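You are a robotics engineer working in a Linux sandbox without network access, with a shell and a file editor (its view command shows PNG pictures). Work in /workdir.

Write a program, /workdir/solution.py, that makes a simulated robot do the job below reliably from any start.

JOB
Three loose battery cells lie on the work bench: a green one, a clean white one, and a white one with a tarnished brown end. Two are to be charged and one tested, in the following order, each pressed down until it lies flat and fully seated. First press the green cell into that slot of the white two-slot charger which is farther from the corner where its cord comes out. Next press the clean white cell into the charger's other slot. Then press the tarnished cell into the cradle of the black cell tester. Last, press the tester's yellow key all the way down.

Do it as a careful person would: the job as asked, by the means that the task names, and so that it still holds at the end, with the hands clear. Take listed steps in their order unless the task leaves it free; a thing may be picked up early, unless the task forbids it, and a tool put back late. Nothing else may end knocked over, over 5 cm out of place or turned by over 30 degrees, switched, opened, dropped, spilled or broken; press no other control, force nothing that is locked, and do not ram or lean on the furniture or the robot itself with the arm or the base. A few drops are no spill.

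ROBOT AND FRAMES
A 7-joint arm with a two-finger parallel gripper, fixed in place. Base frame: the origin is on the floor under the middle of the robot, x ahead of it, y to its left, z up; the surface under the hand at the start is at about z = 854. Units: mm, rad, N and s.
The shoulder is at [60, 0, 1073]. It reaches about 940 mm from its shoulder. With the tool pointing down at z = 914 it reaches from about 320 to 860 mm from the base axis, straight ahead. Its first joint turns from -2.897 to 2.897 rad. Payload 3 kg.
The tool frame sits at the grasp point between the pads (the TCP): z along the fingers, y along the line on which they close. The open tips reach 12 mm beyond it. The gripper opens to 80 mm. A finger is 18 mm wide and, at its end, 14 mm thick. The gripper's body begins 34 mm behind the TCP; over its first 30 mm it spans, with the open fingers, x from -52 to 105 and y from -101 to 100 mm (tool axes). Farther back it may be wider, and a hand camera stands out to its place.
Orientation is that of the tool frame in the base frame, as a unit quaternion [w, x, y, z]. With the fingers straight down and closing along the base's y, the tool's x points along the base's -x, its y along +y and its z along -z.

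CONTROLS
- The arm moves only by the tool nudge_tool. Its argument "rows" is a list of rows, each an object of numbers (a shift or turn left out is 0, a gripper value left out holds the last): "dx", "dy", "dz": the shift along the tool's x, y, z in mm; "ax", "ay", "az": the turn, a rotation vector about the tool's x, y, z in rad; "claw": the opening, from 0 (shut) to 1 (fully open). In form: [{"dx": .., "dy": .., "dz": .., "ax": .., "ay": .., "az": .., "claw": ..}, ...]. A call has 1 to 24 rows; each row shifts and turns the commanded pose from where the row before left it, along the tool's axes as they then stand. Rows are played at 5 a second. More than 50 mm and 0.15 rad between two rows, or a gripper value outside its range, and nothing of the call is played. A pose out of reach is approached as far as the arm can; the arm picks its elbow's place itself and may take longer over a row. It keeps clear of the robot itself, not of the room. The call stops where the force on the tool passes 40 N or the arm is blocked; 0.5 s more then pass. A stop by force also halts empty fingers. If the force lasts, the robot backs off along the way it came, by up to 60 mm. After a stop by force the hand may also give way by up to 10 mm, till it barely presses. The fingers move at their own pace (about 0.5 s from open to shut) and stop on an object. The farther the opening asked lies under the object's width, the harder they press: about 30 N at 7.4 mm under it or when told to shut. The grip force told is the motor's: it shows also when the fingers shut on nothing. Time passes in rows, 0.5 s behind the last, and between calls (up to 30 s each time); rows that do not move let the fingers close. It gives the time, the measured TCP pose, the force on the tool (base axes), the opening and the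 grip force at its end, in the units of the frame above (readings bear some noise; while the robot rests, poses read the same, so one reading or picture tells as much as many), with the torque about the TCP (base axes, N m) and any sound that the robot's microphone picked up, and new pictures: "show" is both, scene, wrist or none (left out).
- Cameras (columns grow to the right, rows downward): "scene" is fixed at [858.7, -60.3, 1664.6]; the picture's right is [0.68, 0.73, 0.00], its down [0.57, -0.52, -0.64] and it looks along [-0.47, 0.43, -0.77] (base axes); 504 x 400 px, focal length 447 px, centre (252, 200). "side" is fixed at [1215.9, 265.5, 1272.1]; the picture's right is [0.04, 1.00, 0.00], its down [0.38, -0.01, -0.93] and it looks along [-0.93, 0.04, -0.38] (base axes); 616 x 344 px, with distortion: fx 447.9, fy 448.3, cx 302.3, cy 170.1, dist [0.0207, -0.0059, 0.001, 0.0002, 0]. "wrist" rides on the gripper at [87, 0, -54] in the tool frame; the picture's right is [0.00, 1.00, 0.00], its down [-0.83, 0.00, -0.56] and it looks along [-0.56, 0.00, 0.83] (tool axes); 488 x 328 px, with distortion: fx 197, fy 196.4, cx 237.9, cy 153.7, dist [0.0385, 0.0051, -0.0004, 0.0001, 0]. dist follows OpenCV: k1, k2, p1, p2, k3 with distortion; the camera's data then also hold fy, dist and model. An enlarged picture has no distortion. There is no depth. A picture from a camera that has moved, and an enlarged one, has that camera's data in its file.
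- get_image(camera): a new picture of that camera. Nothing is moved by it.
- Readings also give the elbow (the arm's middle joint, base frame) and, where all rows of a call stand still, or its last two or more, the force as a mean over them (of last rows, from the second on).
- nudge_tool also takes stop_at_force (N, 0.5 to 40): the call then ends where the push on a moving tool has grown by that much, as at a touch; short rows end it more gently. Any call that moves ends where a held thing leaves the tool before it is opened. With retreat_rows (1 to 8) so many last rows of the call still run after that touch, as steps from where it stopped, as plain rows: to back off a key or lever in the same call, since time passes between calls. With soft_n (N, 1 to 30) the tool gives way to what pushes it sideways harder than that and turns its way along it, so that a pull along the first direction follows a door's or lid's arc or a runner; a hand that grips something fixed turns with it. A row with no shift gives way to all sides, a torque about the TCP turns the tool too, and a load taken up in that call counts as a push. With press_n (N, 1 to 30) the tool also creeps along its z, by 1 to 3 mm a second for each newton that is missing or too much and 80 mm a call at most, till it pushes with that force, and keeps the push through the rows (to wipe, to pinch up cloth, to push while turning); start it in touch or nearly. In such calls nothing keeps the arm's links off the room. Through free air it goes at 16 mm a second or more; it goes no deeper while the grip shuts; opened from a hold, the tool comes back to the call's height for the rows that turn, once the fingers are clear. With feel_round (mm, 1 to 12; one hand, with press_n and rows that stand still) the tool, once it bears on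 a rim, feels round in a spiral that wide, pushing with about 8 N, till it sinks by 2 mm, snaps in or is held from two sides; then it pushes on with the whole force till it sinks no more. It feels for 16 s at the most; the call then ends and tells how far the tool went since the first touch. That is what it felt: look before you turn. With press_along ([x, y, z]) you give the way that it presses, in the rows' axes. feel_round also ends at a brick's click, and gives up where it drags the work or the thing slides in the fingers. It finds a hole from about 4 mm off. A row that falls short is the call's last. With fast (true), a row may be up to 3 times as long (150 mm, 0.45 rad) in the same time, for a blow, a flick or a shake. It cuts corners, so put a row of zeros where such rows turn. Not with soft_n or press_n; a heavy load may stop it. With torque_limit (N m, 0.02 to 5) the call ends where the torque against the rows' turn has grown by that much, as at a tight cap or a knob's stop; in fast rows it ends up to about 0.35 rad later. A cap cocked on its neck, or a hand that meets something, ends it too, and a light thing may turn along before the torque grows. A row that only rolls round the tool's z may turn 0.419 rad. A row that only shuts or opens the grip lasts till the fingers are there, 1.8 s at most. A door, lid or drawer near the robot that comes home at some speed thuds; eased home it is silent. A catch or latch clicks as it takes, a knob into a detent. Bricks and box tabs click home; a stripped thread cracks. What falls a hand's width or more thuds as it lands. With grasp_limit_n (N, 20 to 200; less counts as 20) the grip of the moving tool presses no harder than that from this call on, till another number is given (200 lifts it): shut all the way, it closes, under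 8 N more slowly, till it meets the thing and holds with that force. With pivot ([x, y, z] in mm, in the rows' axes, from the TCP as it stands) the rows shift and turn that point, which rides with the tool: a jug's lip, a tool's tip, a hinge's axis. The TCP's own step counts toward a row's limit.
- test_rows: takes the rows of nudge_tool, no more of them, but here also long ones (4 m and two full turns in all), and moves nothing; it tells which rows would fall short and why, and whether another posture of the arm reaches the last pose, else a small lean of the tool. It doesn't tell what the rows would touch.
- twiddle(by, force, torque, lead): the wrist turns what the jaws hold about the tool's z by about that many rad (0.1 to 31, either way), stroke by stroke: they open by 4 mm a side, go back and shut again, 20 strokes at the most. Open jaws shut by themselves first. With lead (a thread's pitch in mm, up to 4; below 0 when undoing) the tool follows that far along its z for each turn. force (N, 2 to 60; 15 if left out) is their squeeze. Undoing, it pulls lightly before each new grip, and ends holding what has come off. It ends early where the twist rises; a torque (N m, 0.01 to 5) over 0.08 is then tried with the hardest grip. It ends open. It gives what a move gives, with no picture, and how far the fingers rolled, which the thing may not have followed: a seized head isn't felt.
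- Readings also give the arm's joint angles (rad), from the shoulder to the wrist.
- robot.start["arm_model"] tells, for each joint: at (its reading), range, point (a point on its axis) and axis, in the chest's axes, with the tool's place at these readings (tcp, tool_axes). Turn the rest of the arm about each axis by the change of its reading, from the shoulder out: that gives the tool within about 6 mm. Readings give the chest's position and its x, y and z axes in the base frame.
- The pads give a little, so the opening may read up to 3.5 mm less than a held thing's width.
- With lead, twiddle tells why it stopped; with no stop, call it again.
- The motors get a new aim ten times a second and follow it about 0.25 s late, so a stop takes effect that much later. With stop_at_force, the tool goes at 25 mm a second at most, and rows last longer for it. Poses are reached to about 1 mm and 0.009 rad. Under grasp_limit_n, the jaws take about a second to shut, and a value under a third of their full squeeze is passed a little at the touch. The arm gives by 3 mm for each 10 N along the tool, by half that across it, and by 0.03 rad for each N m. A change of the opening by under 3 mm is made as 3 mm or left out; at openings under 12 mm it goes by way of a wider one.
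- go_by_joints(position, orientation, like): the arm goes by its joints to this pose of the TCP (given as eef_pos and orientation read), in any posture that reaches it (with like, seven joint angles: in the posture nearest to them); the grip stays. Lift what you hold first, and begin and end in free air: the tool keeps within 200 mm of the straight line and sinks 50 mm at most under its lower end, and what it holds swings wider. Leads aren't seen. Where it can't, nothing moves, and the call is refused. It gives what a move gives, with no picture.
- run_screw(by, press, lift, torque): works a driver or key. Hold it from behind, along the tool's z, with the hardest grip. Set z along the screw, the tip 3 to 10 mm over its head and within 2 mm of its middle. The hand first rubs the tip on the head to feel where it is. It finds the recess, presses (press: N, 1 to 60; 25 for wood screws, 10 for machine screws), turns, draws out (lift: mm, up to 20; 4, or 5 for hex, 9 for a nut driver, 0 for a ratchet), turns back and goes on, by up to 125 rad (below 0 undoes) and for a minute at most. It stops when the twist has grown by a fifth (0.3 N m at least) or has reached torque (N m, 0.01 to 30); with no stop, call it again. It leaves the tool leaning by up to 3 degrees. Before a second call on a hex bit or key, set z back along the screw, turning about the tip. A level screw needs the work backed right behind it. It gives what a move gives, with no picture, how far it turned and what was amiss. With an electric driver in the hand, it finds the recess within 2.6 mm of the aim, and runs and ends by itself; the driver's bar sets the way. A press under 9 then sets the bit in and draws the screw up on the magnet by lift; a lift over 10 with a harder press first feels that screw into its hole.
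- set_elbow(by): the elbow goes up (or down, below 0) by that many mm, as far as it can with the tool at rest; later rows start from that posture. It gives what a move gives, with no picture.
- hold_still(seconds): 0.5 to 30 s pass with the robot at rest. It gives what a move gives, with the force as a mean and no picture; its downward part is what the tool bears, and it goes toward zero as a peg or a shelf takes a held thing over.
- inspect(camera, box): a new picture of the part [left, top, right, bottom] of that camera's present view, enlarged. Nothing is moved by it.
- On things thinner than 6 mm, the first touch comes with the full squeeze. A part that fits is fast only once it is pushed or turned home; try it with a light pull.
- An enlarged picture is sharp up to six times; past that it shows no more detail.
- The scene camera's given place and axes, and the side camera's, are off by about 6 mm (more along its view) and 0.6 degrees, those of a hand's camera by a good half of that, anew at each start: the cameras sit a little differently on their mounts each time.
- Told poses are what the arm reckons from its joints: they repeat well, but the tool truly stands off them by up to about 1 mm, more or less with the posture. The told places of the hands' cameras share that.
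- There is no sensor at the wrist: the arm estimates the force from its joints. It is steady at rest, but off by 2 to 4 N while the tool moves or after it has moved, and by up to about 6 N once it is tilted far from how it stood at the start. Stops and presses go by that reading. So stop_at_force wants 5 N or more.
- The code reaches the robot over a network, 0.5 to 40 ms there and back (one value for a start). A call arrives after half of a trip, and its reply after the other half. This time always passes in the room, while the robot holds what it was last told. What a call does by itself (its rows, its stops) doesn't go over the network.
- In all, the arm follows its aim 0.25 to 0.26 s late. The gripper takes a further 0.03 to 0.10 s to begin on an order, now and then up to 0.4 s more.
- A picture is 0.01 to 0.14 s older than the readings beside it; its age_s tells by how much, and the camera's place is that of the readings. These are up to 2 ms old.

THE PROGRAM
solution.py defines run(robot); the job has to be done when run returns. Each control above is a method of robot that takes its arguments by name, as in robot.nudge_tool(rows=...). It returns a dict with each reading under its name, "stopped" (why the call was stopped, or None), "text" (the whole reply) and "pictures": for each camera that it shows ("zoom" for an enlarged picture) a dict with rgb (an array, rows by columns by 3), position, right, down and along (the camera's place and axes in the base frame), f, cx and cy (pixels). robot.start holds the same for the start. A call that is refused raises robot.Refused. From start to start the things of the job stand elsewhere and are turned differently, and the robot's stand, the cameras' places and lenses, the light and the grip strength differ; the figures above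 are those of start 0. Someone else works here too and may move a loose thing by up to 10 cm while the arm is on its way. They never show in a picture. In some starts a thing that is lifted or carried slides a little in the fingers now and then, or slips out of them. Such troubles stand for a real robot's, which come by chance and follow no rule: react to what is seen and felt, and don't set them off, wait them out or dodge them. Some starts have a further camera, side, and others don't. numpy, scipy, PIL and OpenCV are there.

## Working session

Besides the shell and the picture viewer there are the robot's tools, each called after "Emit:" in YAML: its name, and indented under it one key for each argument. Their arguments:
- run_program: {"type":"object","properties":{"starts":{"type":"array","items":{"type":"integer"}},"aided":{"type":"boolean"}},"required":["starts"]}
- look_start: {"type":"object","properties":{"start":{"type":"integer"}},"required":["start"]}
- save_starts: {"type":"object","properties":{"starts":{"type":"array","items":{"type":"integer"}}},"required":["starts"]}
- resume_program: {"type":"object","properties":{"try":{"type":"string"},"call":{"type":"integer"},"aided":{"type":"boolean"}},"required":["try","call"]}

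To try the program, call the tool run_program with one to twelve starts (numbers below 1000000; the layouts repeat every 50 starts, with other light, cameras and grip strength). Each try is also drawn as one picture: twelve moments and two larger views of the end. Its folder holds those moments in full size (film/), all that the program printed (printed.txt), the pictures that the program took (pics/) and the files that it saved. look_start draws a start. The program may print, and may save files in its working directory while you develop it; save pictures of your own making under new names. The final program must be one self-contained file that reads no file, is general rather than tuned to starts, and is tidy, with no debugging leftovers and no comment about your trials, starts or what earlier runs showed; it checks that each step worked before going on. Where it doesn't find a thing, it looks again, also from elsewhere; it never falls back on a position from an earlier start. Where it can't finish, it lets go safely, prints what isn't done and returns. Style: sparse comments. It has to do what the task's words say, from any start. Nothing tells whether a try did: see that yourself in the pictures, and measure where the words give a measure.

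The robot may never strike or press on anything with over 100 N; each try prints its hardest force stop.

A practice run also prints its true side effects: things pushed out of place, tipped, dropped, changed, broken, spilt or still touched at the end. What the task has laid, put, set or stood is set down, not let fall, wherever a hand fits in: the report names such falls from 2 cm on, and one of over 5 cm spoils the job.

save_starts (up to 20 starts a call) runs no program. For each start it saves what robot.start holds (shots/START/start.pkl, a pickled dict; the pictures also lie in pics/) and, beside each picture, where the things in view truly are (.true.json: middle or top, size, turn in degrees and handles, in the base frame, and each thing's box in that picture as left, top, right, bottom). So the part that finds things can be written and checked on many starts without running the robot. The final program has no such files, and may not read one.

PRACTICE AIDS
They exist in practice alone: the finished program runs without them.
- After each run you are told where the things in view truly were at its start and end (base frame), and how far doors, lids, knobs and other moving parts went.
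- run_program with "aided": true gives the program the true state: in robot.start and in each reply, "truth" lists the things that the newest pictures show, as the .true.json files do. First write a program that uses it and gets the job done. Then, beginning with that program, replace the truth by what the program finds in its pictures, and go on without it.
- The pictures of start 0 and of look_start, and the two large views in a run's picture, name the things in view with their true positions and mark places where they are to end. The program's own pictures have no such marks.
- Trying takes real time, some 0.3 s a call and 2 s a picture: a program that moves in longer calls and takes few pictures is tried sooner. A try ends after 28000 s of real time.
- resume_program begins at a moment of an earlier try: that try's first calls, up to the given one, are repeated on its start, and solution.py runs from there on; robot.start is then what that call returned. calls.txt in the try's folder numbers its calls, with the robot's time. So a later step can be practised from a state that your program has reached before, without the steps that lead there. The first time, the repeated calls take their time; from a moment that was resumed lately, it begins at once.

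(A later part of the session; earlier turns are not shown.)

```bash
cd /workdir && ls && wc -l dev/*.py && cat dev/vis.py
```

```text
dev
pics
runs
shots
solution.py
start0
   40 dev/base.py
  105 dev/collect.py
  351 dev/ctl.py
   27 dev/geo.py
   27 dev/grip_old.py
   21 dev/mont.py
   20 dev/t1.py
   20 dev/t2.py
   20 dev/t3.py
   25 dev/t4.py
   15 dev/t5.py
  365 dev/vis.py
   38 dev/wrap.py
    8 dev/zm.py
 1082 total
"""Seat three battery cells in a charger and a tester, then press the tester's key."""
from dataclasses import dataclass
from itertools import chain

import cv2
import numpy as np
from scipy.optimize import least_squares
from scipy.spatial.transform import Rotation
from scipy.stats import theilslopes

UP = np.array([0.0, 0.0, 1.0])
SHOULDER = np.array([60.0, 0.0, 1073.0])
HAND_CAMERA = np.array([87.0, 0.0, -54.0])
NOMINAL_BENCH = 854.0
TIP = 12.4
FULL_OPENING = 80.0

RADIUS = 7.0
HALF_LENGTH = 25.0
SLEEVE = 41.4
SLEEVE_OFFSET = 4.7
RAIL = 6.0
LABEL_OFFSET = 16.0
KEY = (33.0, 60.0, 13.0)
KEY_TRAVEL = 5.0


def heading(yaw):
    return np.array([np.cos(yaw), np.sin(yaw), 0.0])


def wrap(angle):
    return (angle + np.pi) % (2 * np.pi) - np.pi


def flat_distance(a, b):
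    return float(np.hypot(a[0] - b[0], a[1] - b[1]))


def at_height(point, z):
    return np.array([point[0], point[1], z])


@dataclass
class Frame:
    """A level frame; for cells and slots, u runs towards the plus end."""
    origin: np.ndarray
    yaw: float = 0.0

    def at(self, u=0.0, v=0.0, h=0.0):
        outer = np.multiply.outer
        return (self.origin + outer(u, heading(self.yaw))
                + outer(v, heading(self.yaw + np.pi / 2)) + outer(h, UP))

    def local(self, point):
        offset = point - self.origin
        return offset @ heading(self.yaw), offset @ heading(self.yaw + np.pi / 2)

    def moved(self, u=0.0, v=0.0, h=0.0, turn=0.0):
        return Frame(self.at(u, v, h), self.yaw + turn)


@dataclass
class Device:
    """Measures are taken from the middle of the first slot's floor."""
    name: str
    height: float
    outline: tuple
    shade: int
    slots: tuple
    discs: tuple
    frame: Frame = None

    def covers(self, point, margin=0.0):
        u, v = self.frame.local(point)
        u0, v0, u1, v1 = self.outline
        return (u0 - margin < u) & (u < u1 + margin) & (v0 - margin < v) & (v < v1 + margin)


def make_charger():
    """The cord leaves the corner at (-40, 95), so the first slot is the one farther from it."""
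    lamps = tuple((47, slot + v, 4.5, (80, 70, 70)) for slot in (0, 50) for v in (-7, 7, 19))
    return Device("charger", 26.0, (-40, -25, 60, 95), 225, (0.0, 50.0), lamps)


def make_tester():
    discs = ((-13, 62, 31, (235, 235, 235)), (KEY[0], KEY[1], 9, (235, 205, 90)))
    return Device("tester", 22.0, (-50, -25, 50, 105), 75, (0.0,), discs)


# ---------------------------------------------------------------- pictures

class View:
    """A picture with its camera; mount corrects the camera's place and axes."""

    def __init__(self, picture, mount=None):
        self.picture = picture
        self.rgb = np.asarray(picture["rgb"], np.float32)
        self.position = np.array(picture["position"], float)
        self.axes = np.column_stack([picture[k] for k in ("right", "down", "along")])
        if mount is not None:
            self.position = self.position + self.axes @ mount[:3]
            self.axes = self.axes @ Rotation.from_rotvec(mount[3:]).as_matrix()

    def project(self, points):
        local = (points - self.position) @ self.axes
        depth = np.maximum(local[..., 2], 1e-3)
        x, y = np.clip(local[..., 0] / depth, -3, 3), np.clip(local[..., 1] / depth, -3, 3)
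        lens = self.picture
        if lens.get("dist") is not None:
            k1, k2, p1, p2, k3 = lens["dist"]
            r = x * x + y * y
            gain = 1 + r * (k1 + r * (k2 + r * k3))
            x, y = (x * gain + 2 * p1 * x * y + p2 * (r + 2 * x * x),
                    y * gain + p1 * (r + 2 * y * y) + 2 * p2 * x * y)
        return np.stack([lens["cx"] + lens["f"] * x,
                         lens["cy"] + (lens.get("fy") or lens["f"]) * y], -1)

    def sample(self, points, blur=0.0):
        """Colours at a 2-D array of points, and which of them are in the picture."""
        pixels = (self.project(points) - 0.5).astype(np.float32)
        rgb = cv2.GaussianBlur(self.rgb, (0, 0), blur) if blur > 0.5 else self.rgb
        colours = cv2.remap(rgb, pixels, None, cv2.INTER_LINEAR, borderMode=cv2.BORDER_REPLICATE)
        return colours, ((pixels >= 0) & (pixels < rgb.shape[1::-1])).all(-1)


class Plan:
    """A picture laid onto a frame's plane: columns run along u, rows along v."""

    def __init__(self, view, frame, half_u, half_v, step):
        self.frame, self.step = frame, step
        self.us, self.vs = axis(half_u, step), axis(half_v, step)
        self.points = frame.at(*np.meshgrid(self.us, self.vs))
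        pixels = step * view.picture["f"] / np.linalg.norm(frame.origin - view.position)
        self.rgb, self.seen = view.sample(self.points, 0.4 * pixels)

    def colour(self, u0, u1, v0, v1):
        rows, columns = (self.vs >= v0) & (self.vs <= v1), (self.us >= u0) & (self.us <= u1)
        return np.median(self.rgb[np.ix_(rows, columns)], (0, 1))


def axis(half, step):
    count = round(half / step)
    return np.arange(-count, count + 1) * step


def warmth(rgb):
    return (rgb[..., 0] - rgb[..., 2]) / (rgb[..., 0] + rgb[..., 2] + 30)


def greenness(rgb):
    return np.log((rgb[..., 1] + 20) / (np.maximum(rgb[..., 0], rgb[..., 2]) + 20))


def whiteness(rgb):
    return np.log(rgb.min(-1) + 20)


def correlate(image, template):
    return cv2.matchTemplate(np.float32(image), np.float32(template), cv2.TM_CCOEFF_NORMED)


def vertex(values, i):
    """Index of the peak at i, between the samples."""
    if 0 < i < len(values) - 1:
        bend = values[i - 1] - 2 * values[i] + values[i + 1]
        if bend < 0:
            return i + (values[i - 1] - values[i + 1]) / (2 * bend)
    return float(i)


def peak(scores, step):
    """The best score and its (u, v) from the middle of the array."""
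    row, column = np.unravel_index(np.argmax(scores), scores.shape)
    return (float(scores[row, column]),
            (vertex(scores[row], column) - (scores.shape[1] - 1) / 2) * step,
            (vertex(scores[:, column], row) - (scores.shape[0] - 1) / 2) * step)


# ---------------------------------------------------------------- charger and tester

def draw_device(device, yaw, step):
    u0, v0, u1, v1 = device.outline
    x, y = np.meshgrid(axis(84, step), axis(84, step))
    u = (u0 + u1) / 2 + x * np.cos(yaw) + y * np.sin(yaw)
    v = (v0 + v1) / 2 - x * np.sin(yaw) + y * np.cos(yaw)
    image = np.full(u.shape + (3,), (170, 135, 105), np.float32)
    image[(u > u0) & (u < u1) & (v > v0) & (v < v1)] = device.shade
    for disc_u, disc_v, radius, colour in device.discs:
        image[np.hypot(u - disc_u, v - disc_v) < radius] = colour
    for slot in device.slots:
        for end, colour in ((1, (205, 80, 80)), (-1, (70, 70, 70))):
            image[(abs(u - end * LABEL_OFFSET) < 6) & (abs(v - slot) < 6)] = colour
    return cv2.GaussianBlur(image, (0, 0), 0.8)


def spot_device(view, device, centre, reach, step):
    """Score and rough frame of the best match for the device round centre."""
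    plan = Plan(view, Frame(centre), reach + 84, reach + 84, step)
    if not plan.seen.any():
        return 0.0, Frame(centre)
    plan.rgb[~plan.seen] = np.median(plan.rgb[plan.seen], 0)
    grain = np.random.default_rng(0).normal(0, 3, plan.rgb.shape)  # keeps blank areas from matching
    cues = ((0.5, lambda rgb: rgb[..., 1]), (0.3, warmth), (0.2, greenness))
    images = [cue(plan.rgb + grain) for _, cue in cues]
    matches = []
    for yaw in np.radians(np.arange(0, 360, 6)):
        template = draw_device(device, yaw, step)
        scores = sum(weight * correlate(image, cue(template))
                     for image, (weight, cue) in zip(images, cues))
        matches.append(peak(scores, step) + (yaw,))
    score, x, y, yaw = max(matches)
    u0, v0, u1, v1 = device.outline
    return score, Frame(plan.frame.at(x, y), yaw).moved(-(u0 + u1) / 2, -(v0 + v1) / 2)


def draw_label(end, step):
    u, v = np.meshgrid(axis(5.4, step), axis(5.4, step))

    def bar(half_u, half_v, middle=0.0):
        return (np.clip((half_u - abs(u)) / step + 0.5, 0, 1)
                * np.clip((half_v - abs(v - middle)) / step + 0.5, 0, 1))

    sign = np.maximum(bar(4, 1, 0.6), bar(1, 4, 0.6)) if end > 0 else bar(3.7, 1.9, 2.9)
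    return cv2.GaussianBlur(sign, (0, 0), 0.3 / step)


def find_labels(view, slot, reach=12.0):
    """Middles of the minus and plus labels of an empty slot, or None."""
    step, found = 0.2, []
    for end in (-1, 1):
        plan = Plan(view, slot.moved(end * LABEL_OFFSET), reach + 5.4, reach + 5.4, step)
        score, u, v = peak(correlate(plan.rgb[..., 1], draw_label(end, step)), step)
        if score < 0.65:
            return None
        found.append(plan.frame.at(u, v))
    return found if abs(flat_distance(*found) - 2 * LABEL_OFFSET) < 4 else None


def measure_slot(view, slot):
    for reach in (12.0, 2.0):
        labels = find_labels(view, slot, reach)
        if labels is None:
            return None
        minus, plus = labels
        slot = Frame((minus + plus) / 2, np.arctan2(*(plus - minus)[1::-1]))
    return slot


def fit_mount(sightings, frame):
    """The hand camera's mounting error and a device's frame, from (picture, (u, v), pixel)."""
    def errors(x):
        fitted, misses = Frame(x[6:9], x[9]), [x[:3] / 4.0, x[3:6] / 0.006]
        for picture, place, pixel in sightings:
            view, point = View(picture, x[:6]), fitted.at(*place)
            mm_per_pixel = np.linalg.norm(point - view.position) / picture["f"]
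            misses.append((view.project(point) - pixel) * mm_per_pixel / 0.3)
        return np.concatenate(misses)

    fit = least_squares(errors, np.r_[np.zeros(6), frame.origin, frame.yaw], loss="soft_l1",
                        f_scale=2.0, x_scale=[1, 1, 1, 0.01, 0.01, 0.01, 1, 1, 1, 0.01])
    return fit.x[:6], Frame(fit.x[6:9], fit.x[9]), 0.3 * float(np.median(abs(fit.fun[6:])))


# ---------------------------------------------------------------- cells

def spot_cells(view, centre, reach, cue, step=2.0):
    """(score, frame) of cell-sized bars that stand out on all four sides, best first."""
    plan = Plan(view, Frame(centre), reach + 40, reach + 40, step)
    image = np.float32(cue(plan.rgb))
    size = image.shape[::-1]
    middle = ((size[0] - 1) / 2, (size[1] - 1) / 2)
    best, best_yaw = np.zeros_like(image), np.zeros_like(image)
    for degrees in range(0, 180, 10):
        turn = cv2.getRotationMatrix2D(middle, degrees, 1)
        patches = cv2.blur(cv2.warpAffine(image, turn, size, borderMode=cv2.BORDER_REPLICATE),
                           (round(10 / step) | 1, round(6 / step) | 1))

        def around(places):
            return [np.roll(patches, (round(v / step), round(u / step)), (0, 1)) for u, v in places]

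        inside = np.min(around((u, v) for u in (-14, 0, 14) for v in (-2, 2)), 0)
        beside = np.max(around((u, v) for u in (-14, 0, 14) for v in (-16, 16)), 0)
        beyond = np.max(around(((-38, 0), (38, 0))), 0)
        scores = cv2.warpAffine(inside - np.maximum(beside, beyond), turn, size,
                                flags=cv2.INTER_LINEAR | cv2.WARP_INVERSE_MAP)
        best_yaw[scores > best] = np.radians(degrees)
        best = np.maximum(best, scores)
    u, v = np.meshgrid(plan.us, plan.vs)
    best[~plan.seen | (np.hypot(u, v) > reach)] = 0
    found = []
    while best.max() > 0.06 and len(found) < 30:
        i = np.unravel_index(np.argmax(best), best.shape)
        found.append((float(best[i]), Frame(plan.points[i], float(best_yaw[i]))))
        best[np.hypot(u - u[i], v - v[i]) < 18] = 0
    return found


@dataclass
class Cell:
    kind: str
    frame: Frame


def straighten(view, frame, cue, reach):
    """The frame shifted and turned onto the middle line between a sleeve's long edges."""
    step, stations = 0.2, np.arange(-12.0, 12.1, 3.0)
    plan = Plan(view, frame, 14, RADIUS + reach + 1, step)
    slope = np.gradient(cv2.GaussianBlur(cue(plan.rgb), (0, 0), 5, sigmaY=1.5), axis=0)
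    spread = np.ones((7, 1), np.uint8)
    width = round(2 * RADIUS / step)
    pairs = np.minimum(cv2.dilate(slope, spread)[:-width], cv2.dilate(-slope, spread)[width:])
    middles = []
    for column in np.searchsorted(plan.us, stations):
        row = int(np.argmax(pairs[4:-4, column])) + 4
        edges = []
        for sign, near in ((1, row), (-1, row + width)):
            profile = sign * slope[:, column]
            edges.append(vertex(profile, near - 4 + int(np.argmax(profile[near - 4:near + 5]))))
        middles.append(plan.vs[0] + step * np.mean(edges))
    line = theilslopes(middles, stations, method="joint")
    scatter = np.median(abs(line.intercept + line.slope * stations - middles))
    return frame.moved(v=line.intercept, turn=np.arctan(line.slope)), scatter


def centre_on_sleeve(view, frame, cue):
    """Uses the sleeve's flanks, where even a bright cap mirrors the bench."""
    step = 0.2
    plan = Plan(view, frame, SLEEVE / 2 + 14, 5.6, step)
    profile = cv2.GaussianBlur(cue(plan.rgb), (0, 0), 3)[abs(plan.vs) > 4.1].mean(0)
    slope, length = np.gradient(profile), round((SLEEVE - 1) / step)
    pairs = np.sqrt(np.maximum(slope[:-length], 0) * np.maximum(-slope[length:], 0))
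    return frame.moved(plan.us[0] + step * (vertex(pairs, int(np.argmax(pairs))) + length / 2))


def cap_evidence(view, sleeve):
    """How plainly a cap's end and its bright nub show beyond the sleeve's end at +u."""
    plan = Plan(view, sleeve.moved(SLEEVE / 2), 13, 8, 0.2)
    light = cv2.GaussianBlur(whiteness(plan.rgb), (0, 0), 1)
    middle = light[abs(plan.vs) < 1.3].mean(0)
    flanks = np.max([light[abs(plan.vs - side) < 0.7].mean(0) for side in (-3.8, 3.8)], 0)
    nub = middle - np.maximum(flanks, np.roll(middle, -7))
    rim = flanks - np.roll(flanks, -8)
    return nub[abs(plan.us - 8.7) < 1.6].max() + min(rim[abs(plan.us - 6.6) < 1.3].max(), 0.2)


def measure_cell(view, rough):
    """The cell near a rough frame, in a close picture from straight above; None if none is."""
    green = greenness(Plan(view, rough, 10, 3, 1).colour(-10, 10, -3, 3)) > 0.15
    cue = greenness if green else whiteness
    frame, _ = straighten(view, rough, cue, 6)
    frame = centre_on_sleeve(view, frame, cue)
    frame, scatter = straighten(view, frame, cue, 2)
    frame = centre_on_sleeve(view, frame, cue)
    ahead, behind = cap_evidence(view, frame), cap_evidence(view, frame.moved(turn=np.pi))
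    if scatter > 0.3 or max(ahead, behind) < 0.25 or abs(ahead - behind) < 0.12:
        return None
    frame = frame.moved(turn=0.0 if ahead > behind else np.pi).moved(SLEEVE_OFFSET)
    plan = Plan(view, frame, HALF_LENGTH, 3, 0.5)
    sleeve, cap = plan.colour(-20, 10, -3, 3), plan.colour(18, 22, -2.5, 2.5)
    if green:
        return Cell("green", frame)
    if abs(warmth(sleeve)) > 0.13:
        return None
    return Cell("tarnished" if warmth(cap) - warmth(sleeve) > 0.045 else "white", frame)
```

```bash
cd /workdir && cat dev/ctl.py && cat dev/wrap.py && cat dev/mont.py dev/zm.py
```

```text
# ---------------------------------------------------------------- arm

class Setback(Exception):
    """A step did not work out; it may be tried again."""


def tool_axes(yaw, lean=0.0):
    """Fingers down, the hand camera facing along yaw; lean tips the camera further down."""
    return (Rotation.from_euler("z", yaw) * Rotation.from_euler("y", np.pi + lean)).as_matrix()


def bearing(point):
    return np.arctan2(point[1] - SHOULDER[1], point[0] - SHOULDER[0])


def wrist_turn(yaw, point):
    """The yaw against the arm's plane, counted so that it never crosses the wrist's stop."""
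    return wrap(yaw - bearing(point) - np.pi / 4) + np.pi / 4


def wrist_allows(yaw, point):
    return -1.95 < wrist_turn(yaw, point) < 3.4


class Arm:
    def __init__(self, robot):
        self.robot = robot
        self.state = robot.start
        self.mount = np.zeros(6)
        self.lens = robot.start["pictures"]["wrist"]
        self.lens_axes = {k: self.axes.T @ self.lens[k] for k in ("right", "down", "along")}

    @property
    def position(self):
        return np.array(self.state["eef_pos"], float)

    @property
    def axes(self):
        return Rotation.from_quat(np.roll(self.state["orientation"], -1)).as_matrix()

    @property
    def yaw(self):
        return np.arctan2(-self.axes[0, 1], self.axes[1, 1])

    @property
    def force(self):
        return np.array(self.state["wrist_force"], float)

    @property
    def holding(self):
        return self.state["grip_width"] > 6 and self.state["finger_force"] > 5

    def play(self, rows, **options):
        for first in range(0, len(rows), 24):
            self.state = self.robot.nudge_tool(rows=rows[first:first + 24], **options)
            if self.state["stopped"] or "out of reach" in self.state["text"]:
                raise Setback(self.state["stopped"] or "a pose was out of reach")

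    def rows_to(self, target, yaw, lean=0.0, pace=40.0, turn_pace=0.135):
        """A straight move that starts and ends gently."""
        start, axes = self.position, self.axes
        first = bearing(start) + wrist_turn(self.yaw, start)
        turn = bearing(target) + wrist_turn(yaw, target) - first
        tilt = Rotation.from_matrix(tool_axes(first).T @ axes).as_rotvec()
        tipping = np.array([0.0, lean, 0.0]) - tilt
        length = max(np.linalg.norm(target - start) / pace,
                     np.hypot(turn, np.linalg.norm(tipping)) / turn_pace)
        shares = np.r_[0.5, np.ones(int(length)), 0.5, 0.2] if length > 0.1 else np.ones(1)
        rows, place = [], start
        for t in np.cumsum(shares) / shares.sum():
            next_place = start + t * (target - start)
            next_axes = tool_axes(first + t * turn) @ Rotation.from_rotvec(tilt + t * tipping).as_matrix()
            change = np.r_[axes.T @ (next_place - place),
                           Rotation.from_matrix(axes.T @ next_axes).as_rotvec()]
            rows.append(dict(zip(("dx", "dy", "dz", "ax", "ay", "az"), change.tolist())))
            place, axes = next_place, next_axes
        return rows

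    def reaches(self, target, yaw, lean=0.0):
        if not wrist_allows(yaw, target):
            return False
        reply = self.robot.test_rows(rows=self.rows_to(target, yaw, lean, 120.0, 0.4))
        return "short" not in reply["text"]

    def move(self, target, yaw=None, lean=0.0, opening=None, pace=40.0, **options):
        rows = self.rows_to(target, self.yaw if yaw is None else yaw, lean, pace)
        if opening is not None:
            rows[0]["claw"] = opening / FULL_OPENING
        self.play(rows, **options)

    def settle(self, target, yaw, **options):
        """Move, then take up what the joints' friction left over."""
        self.move(target, yaw, **options)
        for _ in range(3):
            if flat_distance(target, self.position) > 0.5:
                self.move(self.position + 0.7 * (target - self.position), yaw)

    def shift(self, offset, rows=1):
        step = self.axes.T @ offset / rows
        self.play([dict(zip(("dx", "dy", "dz"), step.tolist()))] * rows)

    def rise(self, z):
        gap = z - self.position[2]
        if gap > 2:
            self.shift(gap * UP, int(gap / 20) + 1)

    def grip(self, opening):
        self.play([{"claw": opening / FULL_OPENING}, {"dz": 0.0}])

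    def press(self, bottom, limit=32.0, firm=12.0, stride=4.0):
        """Push down till the tool stands firm near the height bottom, or the force is at limit.

        Side loads are steered out on the way. Eases off again and returns the height reached.
        """
        start, bias = self.position, self.force
        pushed, rest_z, rest_force = np.zeros(3), np.inf, 0.0
        for _ in range(40):
            force, z = self.force - bias, self.position[2]
            if z < rest_z - 0.3:
                rest_z, rest_force = z, force[2]
            if (force[2] > limit or self.force[2] > 35 or z < bottom - 4
                    or (z < bottom + 1.2 and force[2] > rest_force + firm)):
                break
            step = np.clip(0.6 * (start - self.position + 0.2 * force), -1, 1)
            step[2] = -np.clip((limit - force[2]) / 2.5, 1, stride)
            self.shift(step, 2)
            pushed += step
        self.shift(self.position - start - pushed, 2)
        return z

    def camera(self):
        pose = {k: self.axes @ v for k, v in self.lens_axes.items()}
        return View({**self.lens, **pose, "position": self.position + self.axes @ HAND_CAMERA},
                    self.mount)

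    def look(self, point=None, radius=None):
        """The hand camera's whole view, or the surroundings of a point enlarged."""
        self.state = self.robot.hold_still(seconds=0.5)
        if point is None:
            return View(self.robot.get_image(camera="wrist")["pictures"]["wrist"], self.mount)
        ring = point + radius * np.array([heading(a) for a in np.arange(12) * np.pi / 6])
        size = np.array(self.lens["rgb"].shape[1::-1])
        pixels = np.clip(self.camera().project(ring), 0, size)
        half = size / 2 * max((np.ptp(pixels, axis=0) / size).max(), 1 / 6)
        middle = np.clip((pixels.min(0) + pixels.max(0)) / 2, half, size - half)
        box = np.r_[middle - half, middle + half].astype(int).tolist()
        return View(self.robot.inspect(camera="wrist", box=box)["pictures"]["zoom"], self.mount)


# ---------------------------------------------------------------- the job

class Job:
    def __init__(self, robot):
        self.robot, self.arm = robot, Arm(robot)
        self.charger, self.tester = make_charger(), make_tester()
        self.bench = NOMINAL_BENCH
        self.last_seen = {}

    def travel(self, target, yaw, lean=0.0, opening=None):
        self.arm.rise(self.bench + 75)
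        self.arm.move(target, yaw, lean, opening)

    def hover(self, point, distance, yaws=None, lean=0.3, slant=0.0):
        """Bring the hand camera over a point, or slant radians short of it."""
        if yaws is None:
            yaws = [self.arm.yaw] + [bearing(point) + turn for turn in (0.8, 1.6, 0.0, 2.3, 3.0)]
        self.arm.rise(self.bench + 75)
        for yaw in yaws:
            target = (point + distance * (np.cos(slant) * UP - np.sin(slant) * heading(yaw))
                      - tool_axes(yaw, lean) @ HAND_CAMERA)
            if self.arm.reaches(target, yaw, lean):
                self.travel(target, yaw, lean, None if self.arm.holding else FULL_OPENING)
                return True
        return False

    def fixed_views(self):
        for name in ("scene", "side"):
            if name in self.robot.start["pictures"]:
                yield View(self.robot.get_image(camera=name)["pictures"][name])

    def device_leads(self, device):
        if device.frame is not None:
            yield device.frame
        centre = at_height(SHOULDER, self.bench + device.height)
        for view in chain([View(self.robot.start["pictures"]["scene"])], self.fixed_views()):
            score, frame = spot_device(view, device, centre, 900, 4.0)
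            if score > 0.52:
                yield frame

    def find_device(self, device, slot=0.0):
        for lead in self.device_leads(device):
            middle = lead.at(0, 35)
            if not self.hover(middle, 260, slant=0.2, lean=0.15):
                continue
            score, rough = spot_device(self.arm.look(), device, middle, 180, 2.0)
            if score > 0.5 and self.hover(rough.at(v=slot), 200, slant=0.1, lean=0.15):
                device.frame = rough
                if self.refresh(device, slot, 50):
                    return
        raise Setback(f"the {device.name} was not found")

    def refresh(self, device, slot, radius=32):
        expected = device.frame.moved(v=slot)
        found = measure_slot(self.arm.look(expected.origin, radius), expected)
        if found is not None:
            device.frame = found.moved(v=-slot)
        return found is not None

    def calibrate(self):
        """Learn the hand camera's mounting and the bench's height from views round the charger."""
        frame, sightings = self.charger.frame, []
        middle = frame.at(v=25)
        for turn, distance, lean, slant in ((0.2, 150, 0, 0.25), (0.2, 170, 0.4, 0), (1.57, 230, 0, 0.35),
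                                            (1.57, 150, -0.3, 0.6), (2.9, 170, 0.4, 0), (2.9, 150, 0, 0.25)):
            yaws = [frame.yaw + turn + extra for extra in (0, -0.3, 0.3, 0.6)]
            if not self.hover(middle, distance, yaws, lean, slant):
                continue
            view = self.arm.look(middle, 55)
            for slot in self.charger.slots:
                for end, point in zip((-1, 1), find_labels(view, frame.moved(v=slot), 16) or ()):
                    sightings.append((view.picture, (end * LABEL_OFFSET, slot), view.project(point)))
        if len(sightings) < 14:
            raise Setback("too few of the charger's marks were seen")
        mount, frame, error = fit_mount(sightings, frame)
        if error > 0.5:
            raise Setback("the views of the charger disagree")
        self.arm.mount, self.charger.frame = mount, frame
        self.bench = frame.origin[2] - self.charger.height

    def in_work_area(self, point):
        u, v = self.charger.frame.local(point)
        return -400 < u < 520 and -420 < v < 150 and 250 < flat_distance(point, (0, 0)) < 860

    def cell_leads(self, kind):
        if kind in self.last_seen:
            yield self.last_seen[kind]
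        cue = greenness if kind == "green" else whiteness
        centre = at_height(self.charger.frame.at(60, -130), self.bench + RADIUS)
        for view in chain([View(self.robot.start["pictures"]["scene"])], self.fixed_views()):
            places = [frame.origin for _, frame in spot_cells(view, centre, 550, cue)
                      if self.in_work_area(frame.origin)]
            for place in places[:3]:
                if all(flat_distance(place, seen) > 30 for seen in self.last_seen.values()):
                    yield place
        grid = [self.charger.frame.at(u, v) for u in range(-250, 500, 170) for v in (-280, -130, 20)]
        yield from sorted(filter(self.in_work_area, grid), key=lambda p: flat_distance(p, self.arm.position))

    def find_cell(self, kind):
        cue = greenness if kind == "green" else whiteness
        for lead in self.cell_leads(kind):
            lead = at_height(lead, self.bench + RADIUS)
            if not self.hover(lead, 240):
                continue
            for score, rough in spot_cells(self.arm.look(), lead, 220, cue)[:3]:
                if score < 0.13 or not self.in_work_area(rough.origin):
                    continue
                if self.charger.covers(rough.origin) or self.tester.covers(rough.origin):
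                    continue
                if flat_distance(self.arm.camera().position, rough.origin) > 20:
                    if not self.hover(rough.origin, 200):
                        continue
                cell = measure_cell(self.arm.look(rough.origin, 42), rough)
                if cell is not None:
                    self.last_seen[cell.kind] = cell.frame.origin
                    if cell.kind == kind:
                        return cell.frame
        raise Setback(f"the {kind} cell was not found")

    def pick(self, kind, slot):
        arm = self.arm
        cell = self.find_cell(kind)
        low = at_height(cell.origin, self.bench + TIP)

        def effort(flip):
            here, there = wrist_turn(cell.yaw + flip, low), wrist_turn(slot.yaw + flip, slot.origin)
            return abs(here - there) + abs(here - 0.5) + 10 * (not wrist_allows(slot.yaw + flip, slot.origin))

        flip = next((f for f in sorted((0.0, np.pi), key=effort) if arm.reaches(low, cell.yaw + f)), None)
        if flip is None:
            raise Setback(f"the {kind} cell is out of reach")
        yaw = cell.yaw + flip
        self.travel(low + 60 * UP, yaw)
        cue = greenness if kind == "green" else whiteness
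        still = spot_cells(arm.look(), cell.origin, 25, cue, 1.0)
        if not still or flat_distance(still[0][1].origin, cell.origin) > 12:
            raise Setback(f"the {kind} cell has moved")
        arm.settle(low + 25 * UP, yaw, opening=21)
        arm.move(low + 3 * UP, yaw, stop_at_force=8)
        touch = arm.press(low[2], limit=4.5, stride=1.5)
        arm.shift(0.6 * UP)
        arm.grip(0)
        if not 11 < arm.state["grip_width"] < 15.5:
            raise Setback(f"the {kind} cell was missed")
        arm.look(arm.position - 6 * UP, 33)
        return flip

    def carry(self, kind, target, yaw):
        try:
            self.arm.move(target, yaw, pace=30)
        finally:
            self.last_seen[kind] = self.arm.position
        if not self.arm.holding:
            raise Setback(f"the {kind} cell slipped out")

    def insert(self, kind, device, v):
        arm = self.arm
        slot = device.frame.moved(v=v)
        flip = self.pick(kind, slot)
        self.carry(kind, at_height(arm.position, self.bench + 68), arm.yaw)
        self.carry(kind, slot.at(h=62) + 35 * heading(slot.yaw + flip), slot.yaw + flip)
        if not self.refresh(device, v):
            self.find_device(device, v)
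        slot = device.frame.moved(v=v)
        arm.settle(slot.at(h=38), slot.yaw + flip)
        arm.look(arm.position - 6 * UP, 33)
        if not arm.holding:
            raise Setback(f"the {kind} cell slipped out")
        arm.move(slot.at(h=30), slot.yaw + flip, pace=5)
        on_rails = arm.press(slot.origin[2] + RAIL + TIP, firm=8)
        arm.grip(22)
        arm.rise(slot.origin[2] + 42)
        arm.grip(0)
        arm.settle(slot.at(h=38), slot.yaw + flip)
        seated = arm.press(slot.origin[2] + 2 * RADIUS + TIP)
        print("heights", on_rails - slot.origin[2] - TIP, seated - slot.origin[2] - TIP)
        self.hover(slot.origin, 150, lean=0.15, slant=0.1)
        arm.look(slot.origin, 55)

    def press_key(self):
        arm, key = self.arm, self.tester.frame.at(*KEY)
        self.travel(key + 50 * UP, arm.yaw, opening=0)
        arm.settle(key + (TIP + 5) * UP, arm.yaw, pace=15)
        print("key", arm.press(key[2] + TIP - KEY_TRAVEL, firm=8) - key[2] - TIP)


def run(robot):
    job = Job(robot)
    job.find_device(job.charger)
    job.calibrate()
    job.find_device(job.tester)
    for kind, device, v in (("green", job.charger, 0), ("white", job.charger, 50), ("tarnished", job.tester, 0)):
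        for _ in range(4):
            try:
                job.insert(kind, device, v)
                break
            except Setback as e:
                print("SETBACK", e)
    job.press_key()
    job.arm.rise(job.bench + 180)


_run = run
def run(robot):
    import sys, pickle, traceback, time
    log = open("log.txt", "w"); out = sys.stdout; sys.stdout = log
    np.set_printoptions(precision=2, suppress=True, linewidth=200)
    data = []; S = {"last": robot.start}
    def who():
        return "/".join(f.name for f in traceback.extract_stack() if f.filename.endswith("solution.py") and f.name not in ("run", "call", "who", "play", "w", "<genexpr>", "<lambda>", "attempt"))
    class Proxy:
        start = {k: v for k, v in robot.start.items() if k != "truth"}; Refused = robot.Refused
        def __getattr__(self, n):
            def call(**kw):
                r = getattr(robot, n)(**kw); T = r.pop("truth", None) or []; S["n"] = S.get("n", 0) + 1
                if n == "test_rows": print(S["n"], "test", r["text"].replace("\n", " | ")[:230]); return r
                if r.get("pictures"):
                    data.append(dict(n=S["n"], tag=who(), pic=list(r["pictures"].values())[0], truth=T, pos=np.array(S["last"]["eef_pos"]), q=S["last"]["orientation"])); return r
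                S["last"] = r; p = np.array(r["eef_pos"]); R = Rotation.from_quat(np.roll(r["orientation"], -1)).as_matrix()
                c = min([t for t in T if t["name"].endswith(" cell")], key=lambda t: np.linalg.norm(t["centre"] - p), default=None)
                e = "" if c is None or np.linalg.norm(c["centre"] - p) > 120 else f"cell {np.round(R.T @ (c['centre'] - p), 1)} t{c['tilt']}"
                ex = [x for x in r["text"].split("\n") if not x.startswith(("time", "eef", "orien", "wrist_f", "ft_", "grip_w", "finger_f", "joint", "elbow", "chest", "stops so", "mean f"))]
                print(S["n"], who(), r["time"], r["eef_pos"], r["wrist_force"], r["grip_width"], r["finger_force"], e, "!! %s" % ex if ex else "")
                return r
            return call
    def spy(name):
        f = globals()[name]
        def w(*a, **k):
            r = f(*a, **k); print("  >", name, r[:4] if isinstance(r, list) else r)
            if name == "fit_mount": S["mount"] = r[0], r[1].origin
            return r
        globals()[name] = w
    for name in SPY:
        if name in globals(): spy(name)
    try: _run(Proxy())
    finally:
        sys.stdout = out; log.close(); pickle.dump((S.get("mount"), data), open("d.pkl", "wb"))
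SPY = "spot_device measure_slot fit_mount spot_cells measure_cell track_grip measure_key".split()
import pickle,cv2,numpy as np,json,sys
def load(s): return pickle.load(open(f'/workdir/shots/{s}/start.pkl','rb'))
def mont(ims,n,name):
    h=max(i.shape[0] for i in ims);w=max(i.shape[1] for i in ims)
    R=(len(ims)+n-1)//n
    o=np.zeros((R*h,n*w,3),np.uint8)
    for k,i in enumerate(ims):
        if i.ndim==2:i=np.dstack([i]*3)
        o[k//n*h:k//n*h+i.shape[0],k%n*w:k%n*w+i.shape[1]]=i
    cv2.imwrite(name,o[...,::-1])
if __name__=='__main__':
    for b in range(0,36,12):
        mont([load(s)['pictures']['scene']['rgb'] for s in range(b,b+12)],4,f'/workdir/dev/m{b}.png')
    for s in range(38):
        d=load(s)
        print(s,d['eef_pos'],d['orientation'],d['chest position'],list(d['pictures']),d['pictures']['scene']['position'],d['pictures']['scene']['f'],d['pictures']['wrist']['f'],d['joint angles'])
        T={}
        for c in d['pictures']:
            for t in json.load(open(f'/workdir/shots/{s}/pics/000_{c}.true.json'))['things']:
                T.setdefault((t['name'],tuple(t.get('centre',t.get('top'))),t.get('yaw')),[]).append(c[:2])
        print('   ',[(k[0][:9],[int(x) for x in k[1]],k[2],'' if 'sc' in v else 'NOSC') for k,v in T.items() if 'drawer' not in k[0]])
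import sys,glob,cv2
sys.path.insert(0,'/workdir/dev')
from mont import *
d=sys.argv[1] if len(sys.argv)>1 and sys.argv[1]!='-' else sorted(glob.glob('/workdir/runs/*'))[-1]
F=sorted(glob.glob(d+'/pics/*zoom*.png'))
if len(sys.argv)>2:F=eval('F['+sys.argv[2]+']')
I=[cv2.putText(cv2.resize(cv2.imread(f),(488,328))[...,::-1].copy(),f.split('/')[-1][:3],(5,20),0,.6,(0,255,255),2) for f in F]
mont(I,min(4,len(I)),'/workdir/dev/a.png')
```

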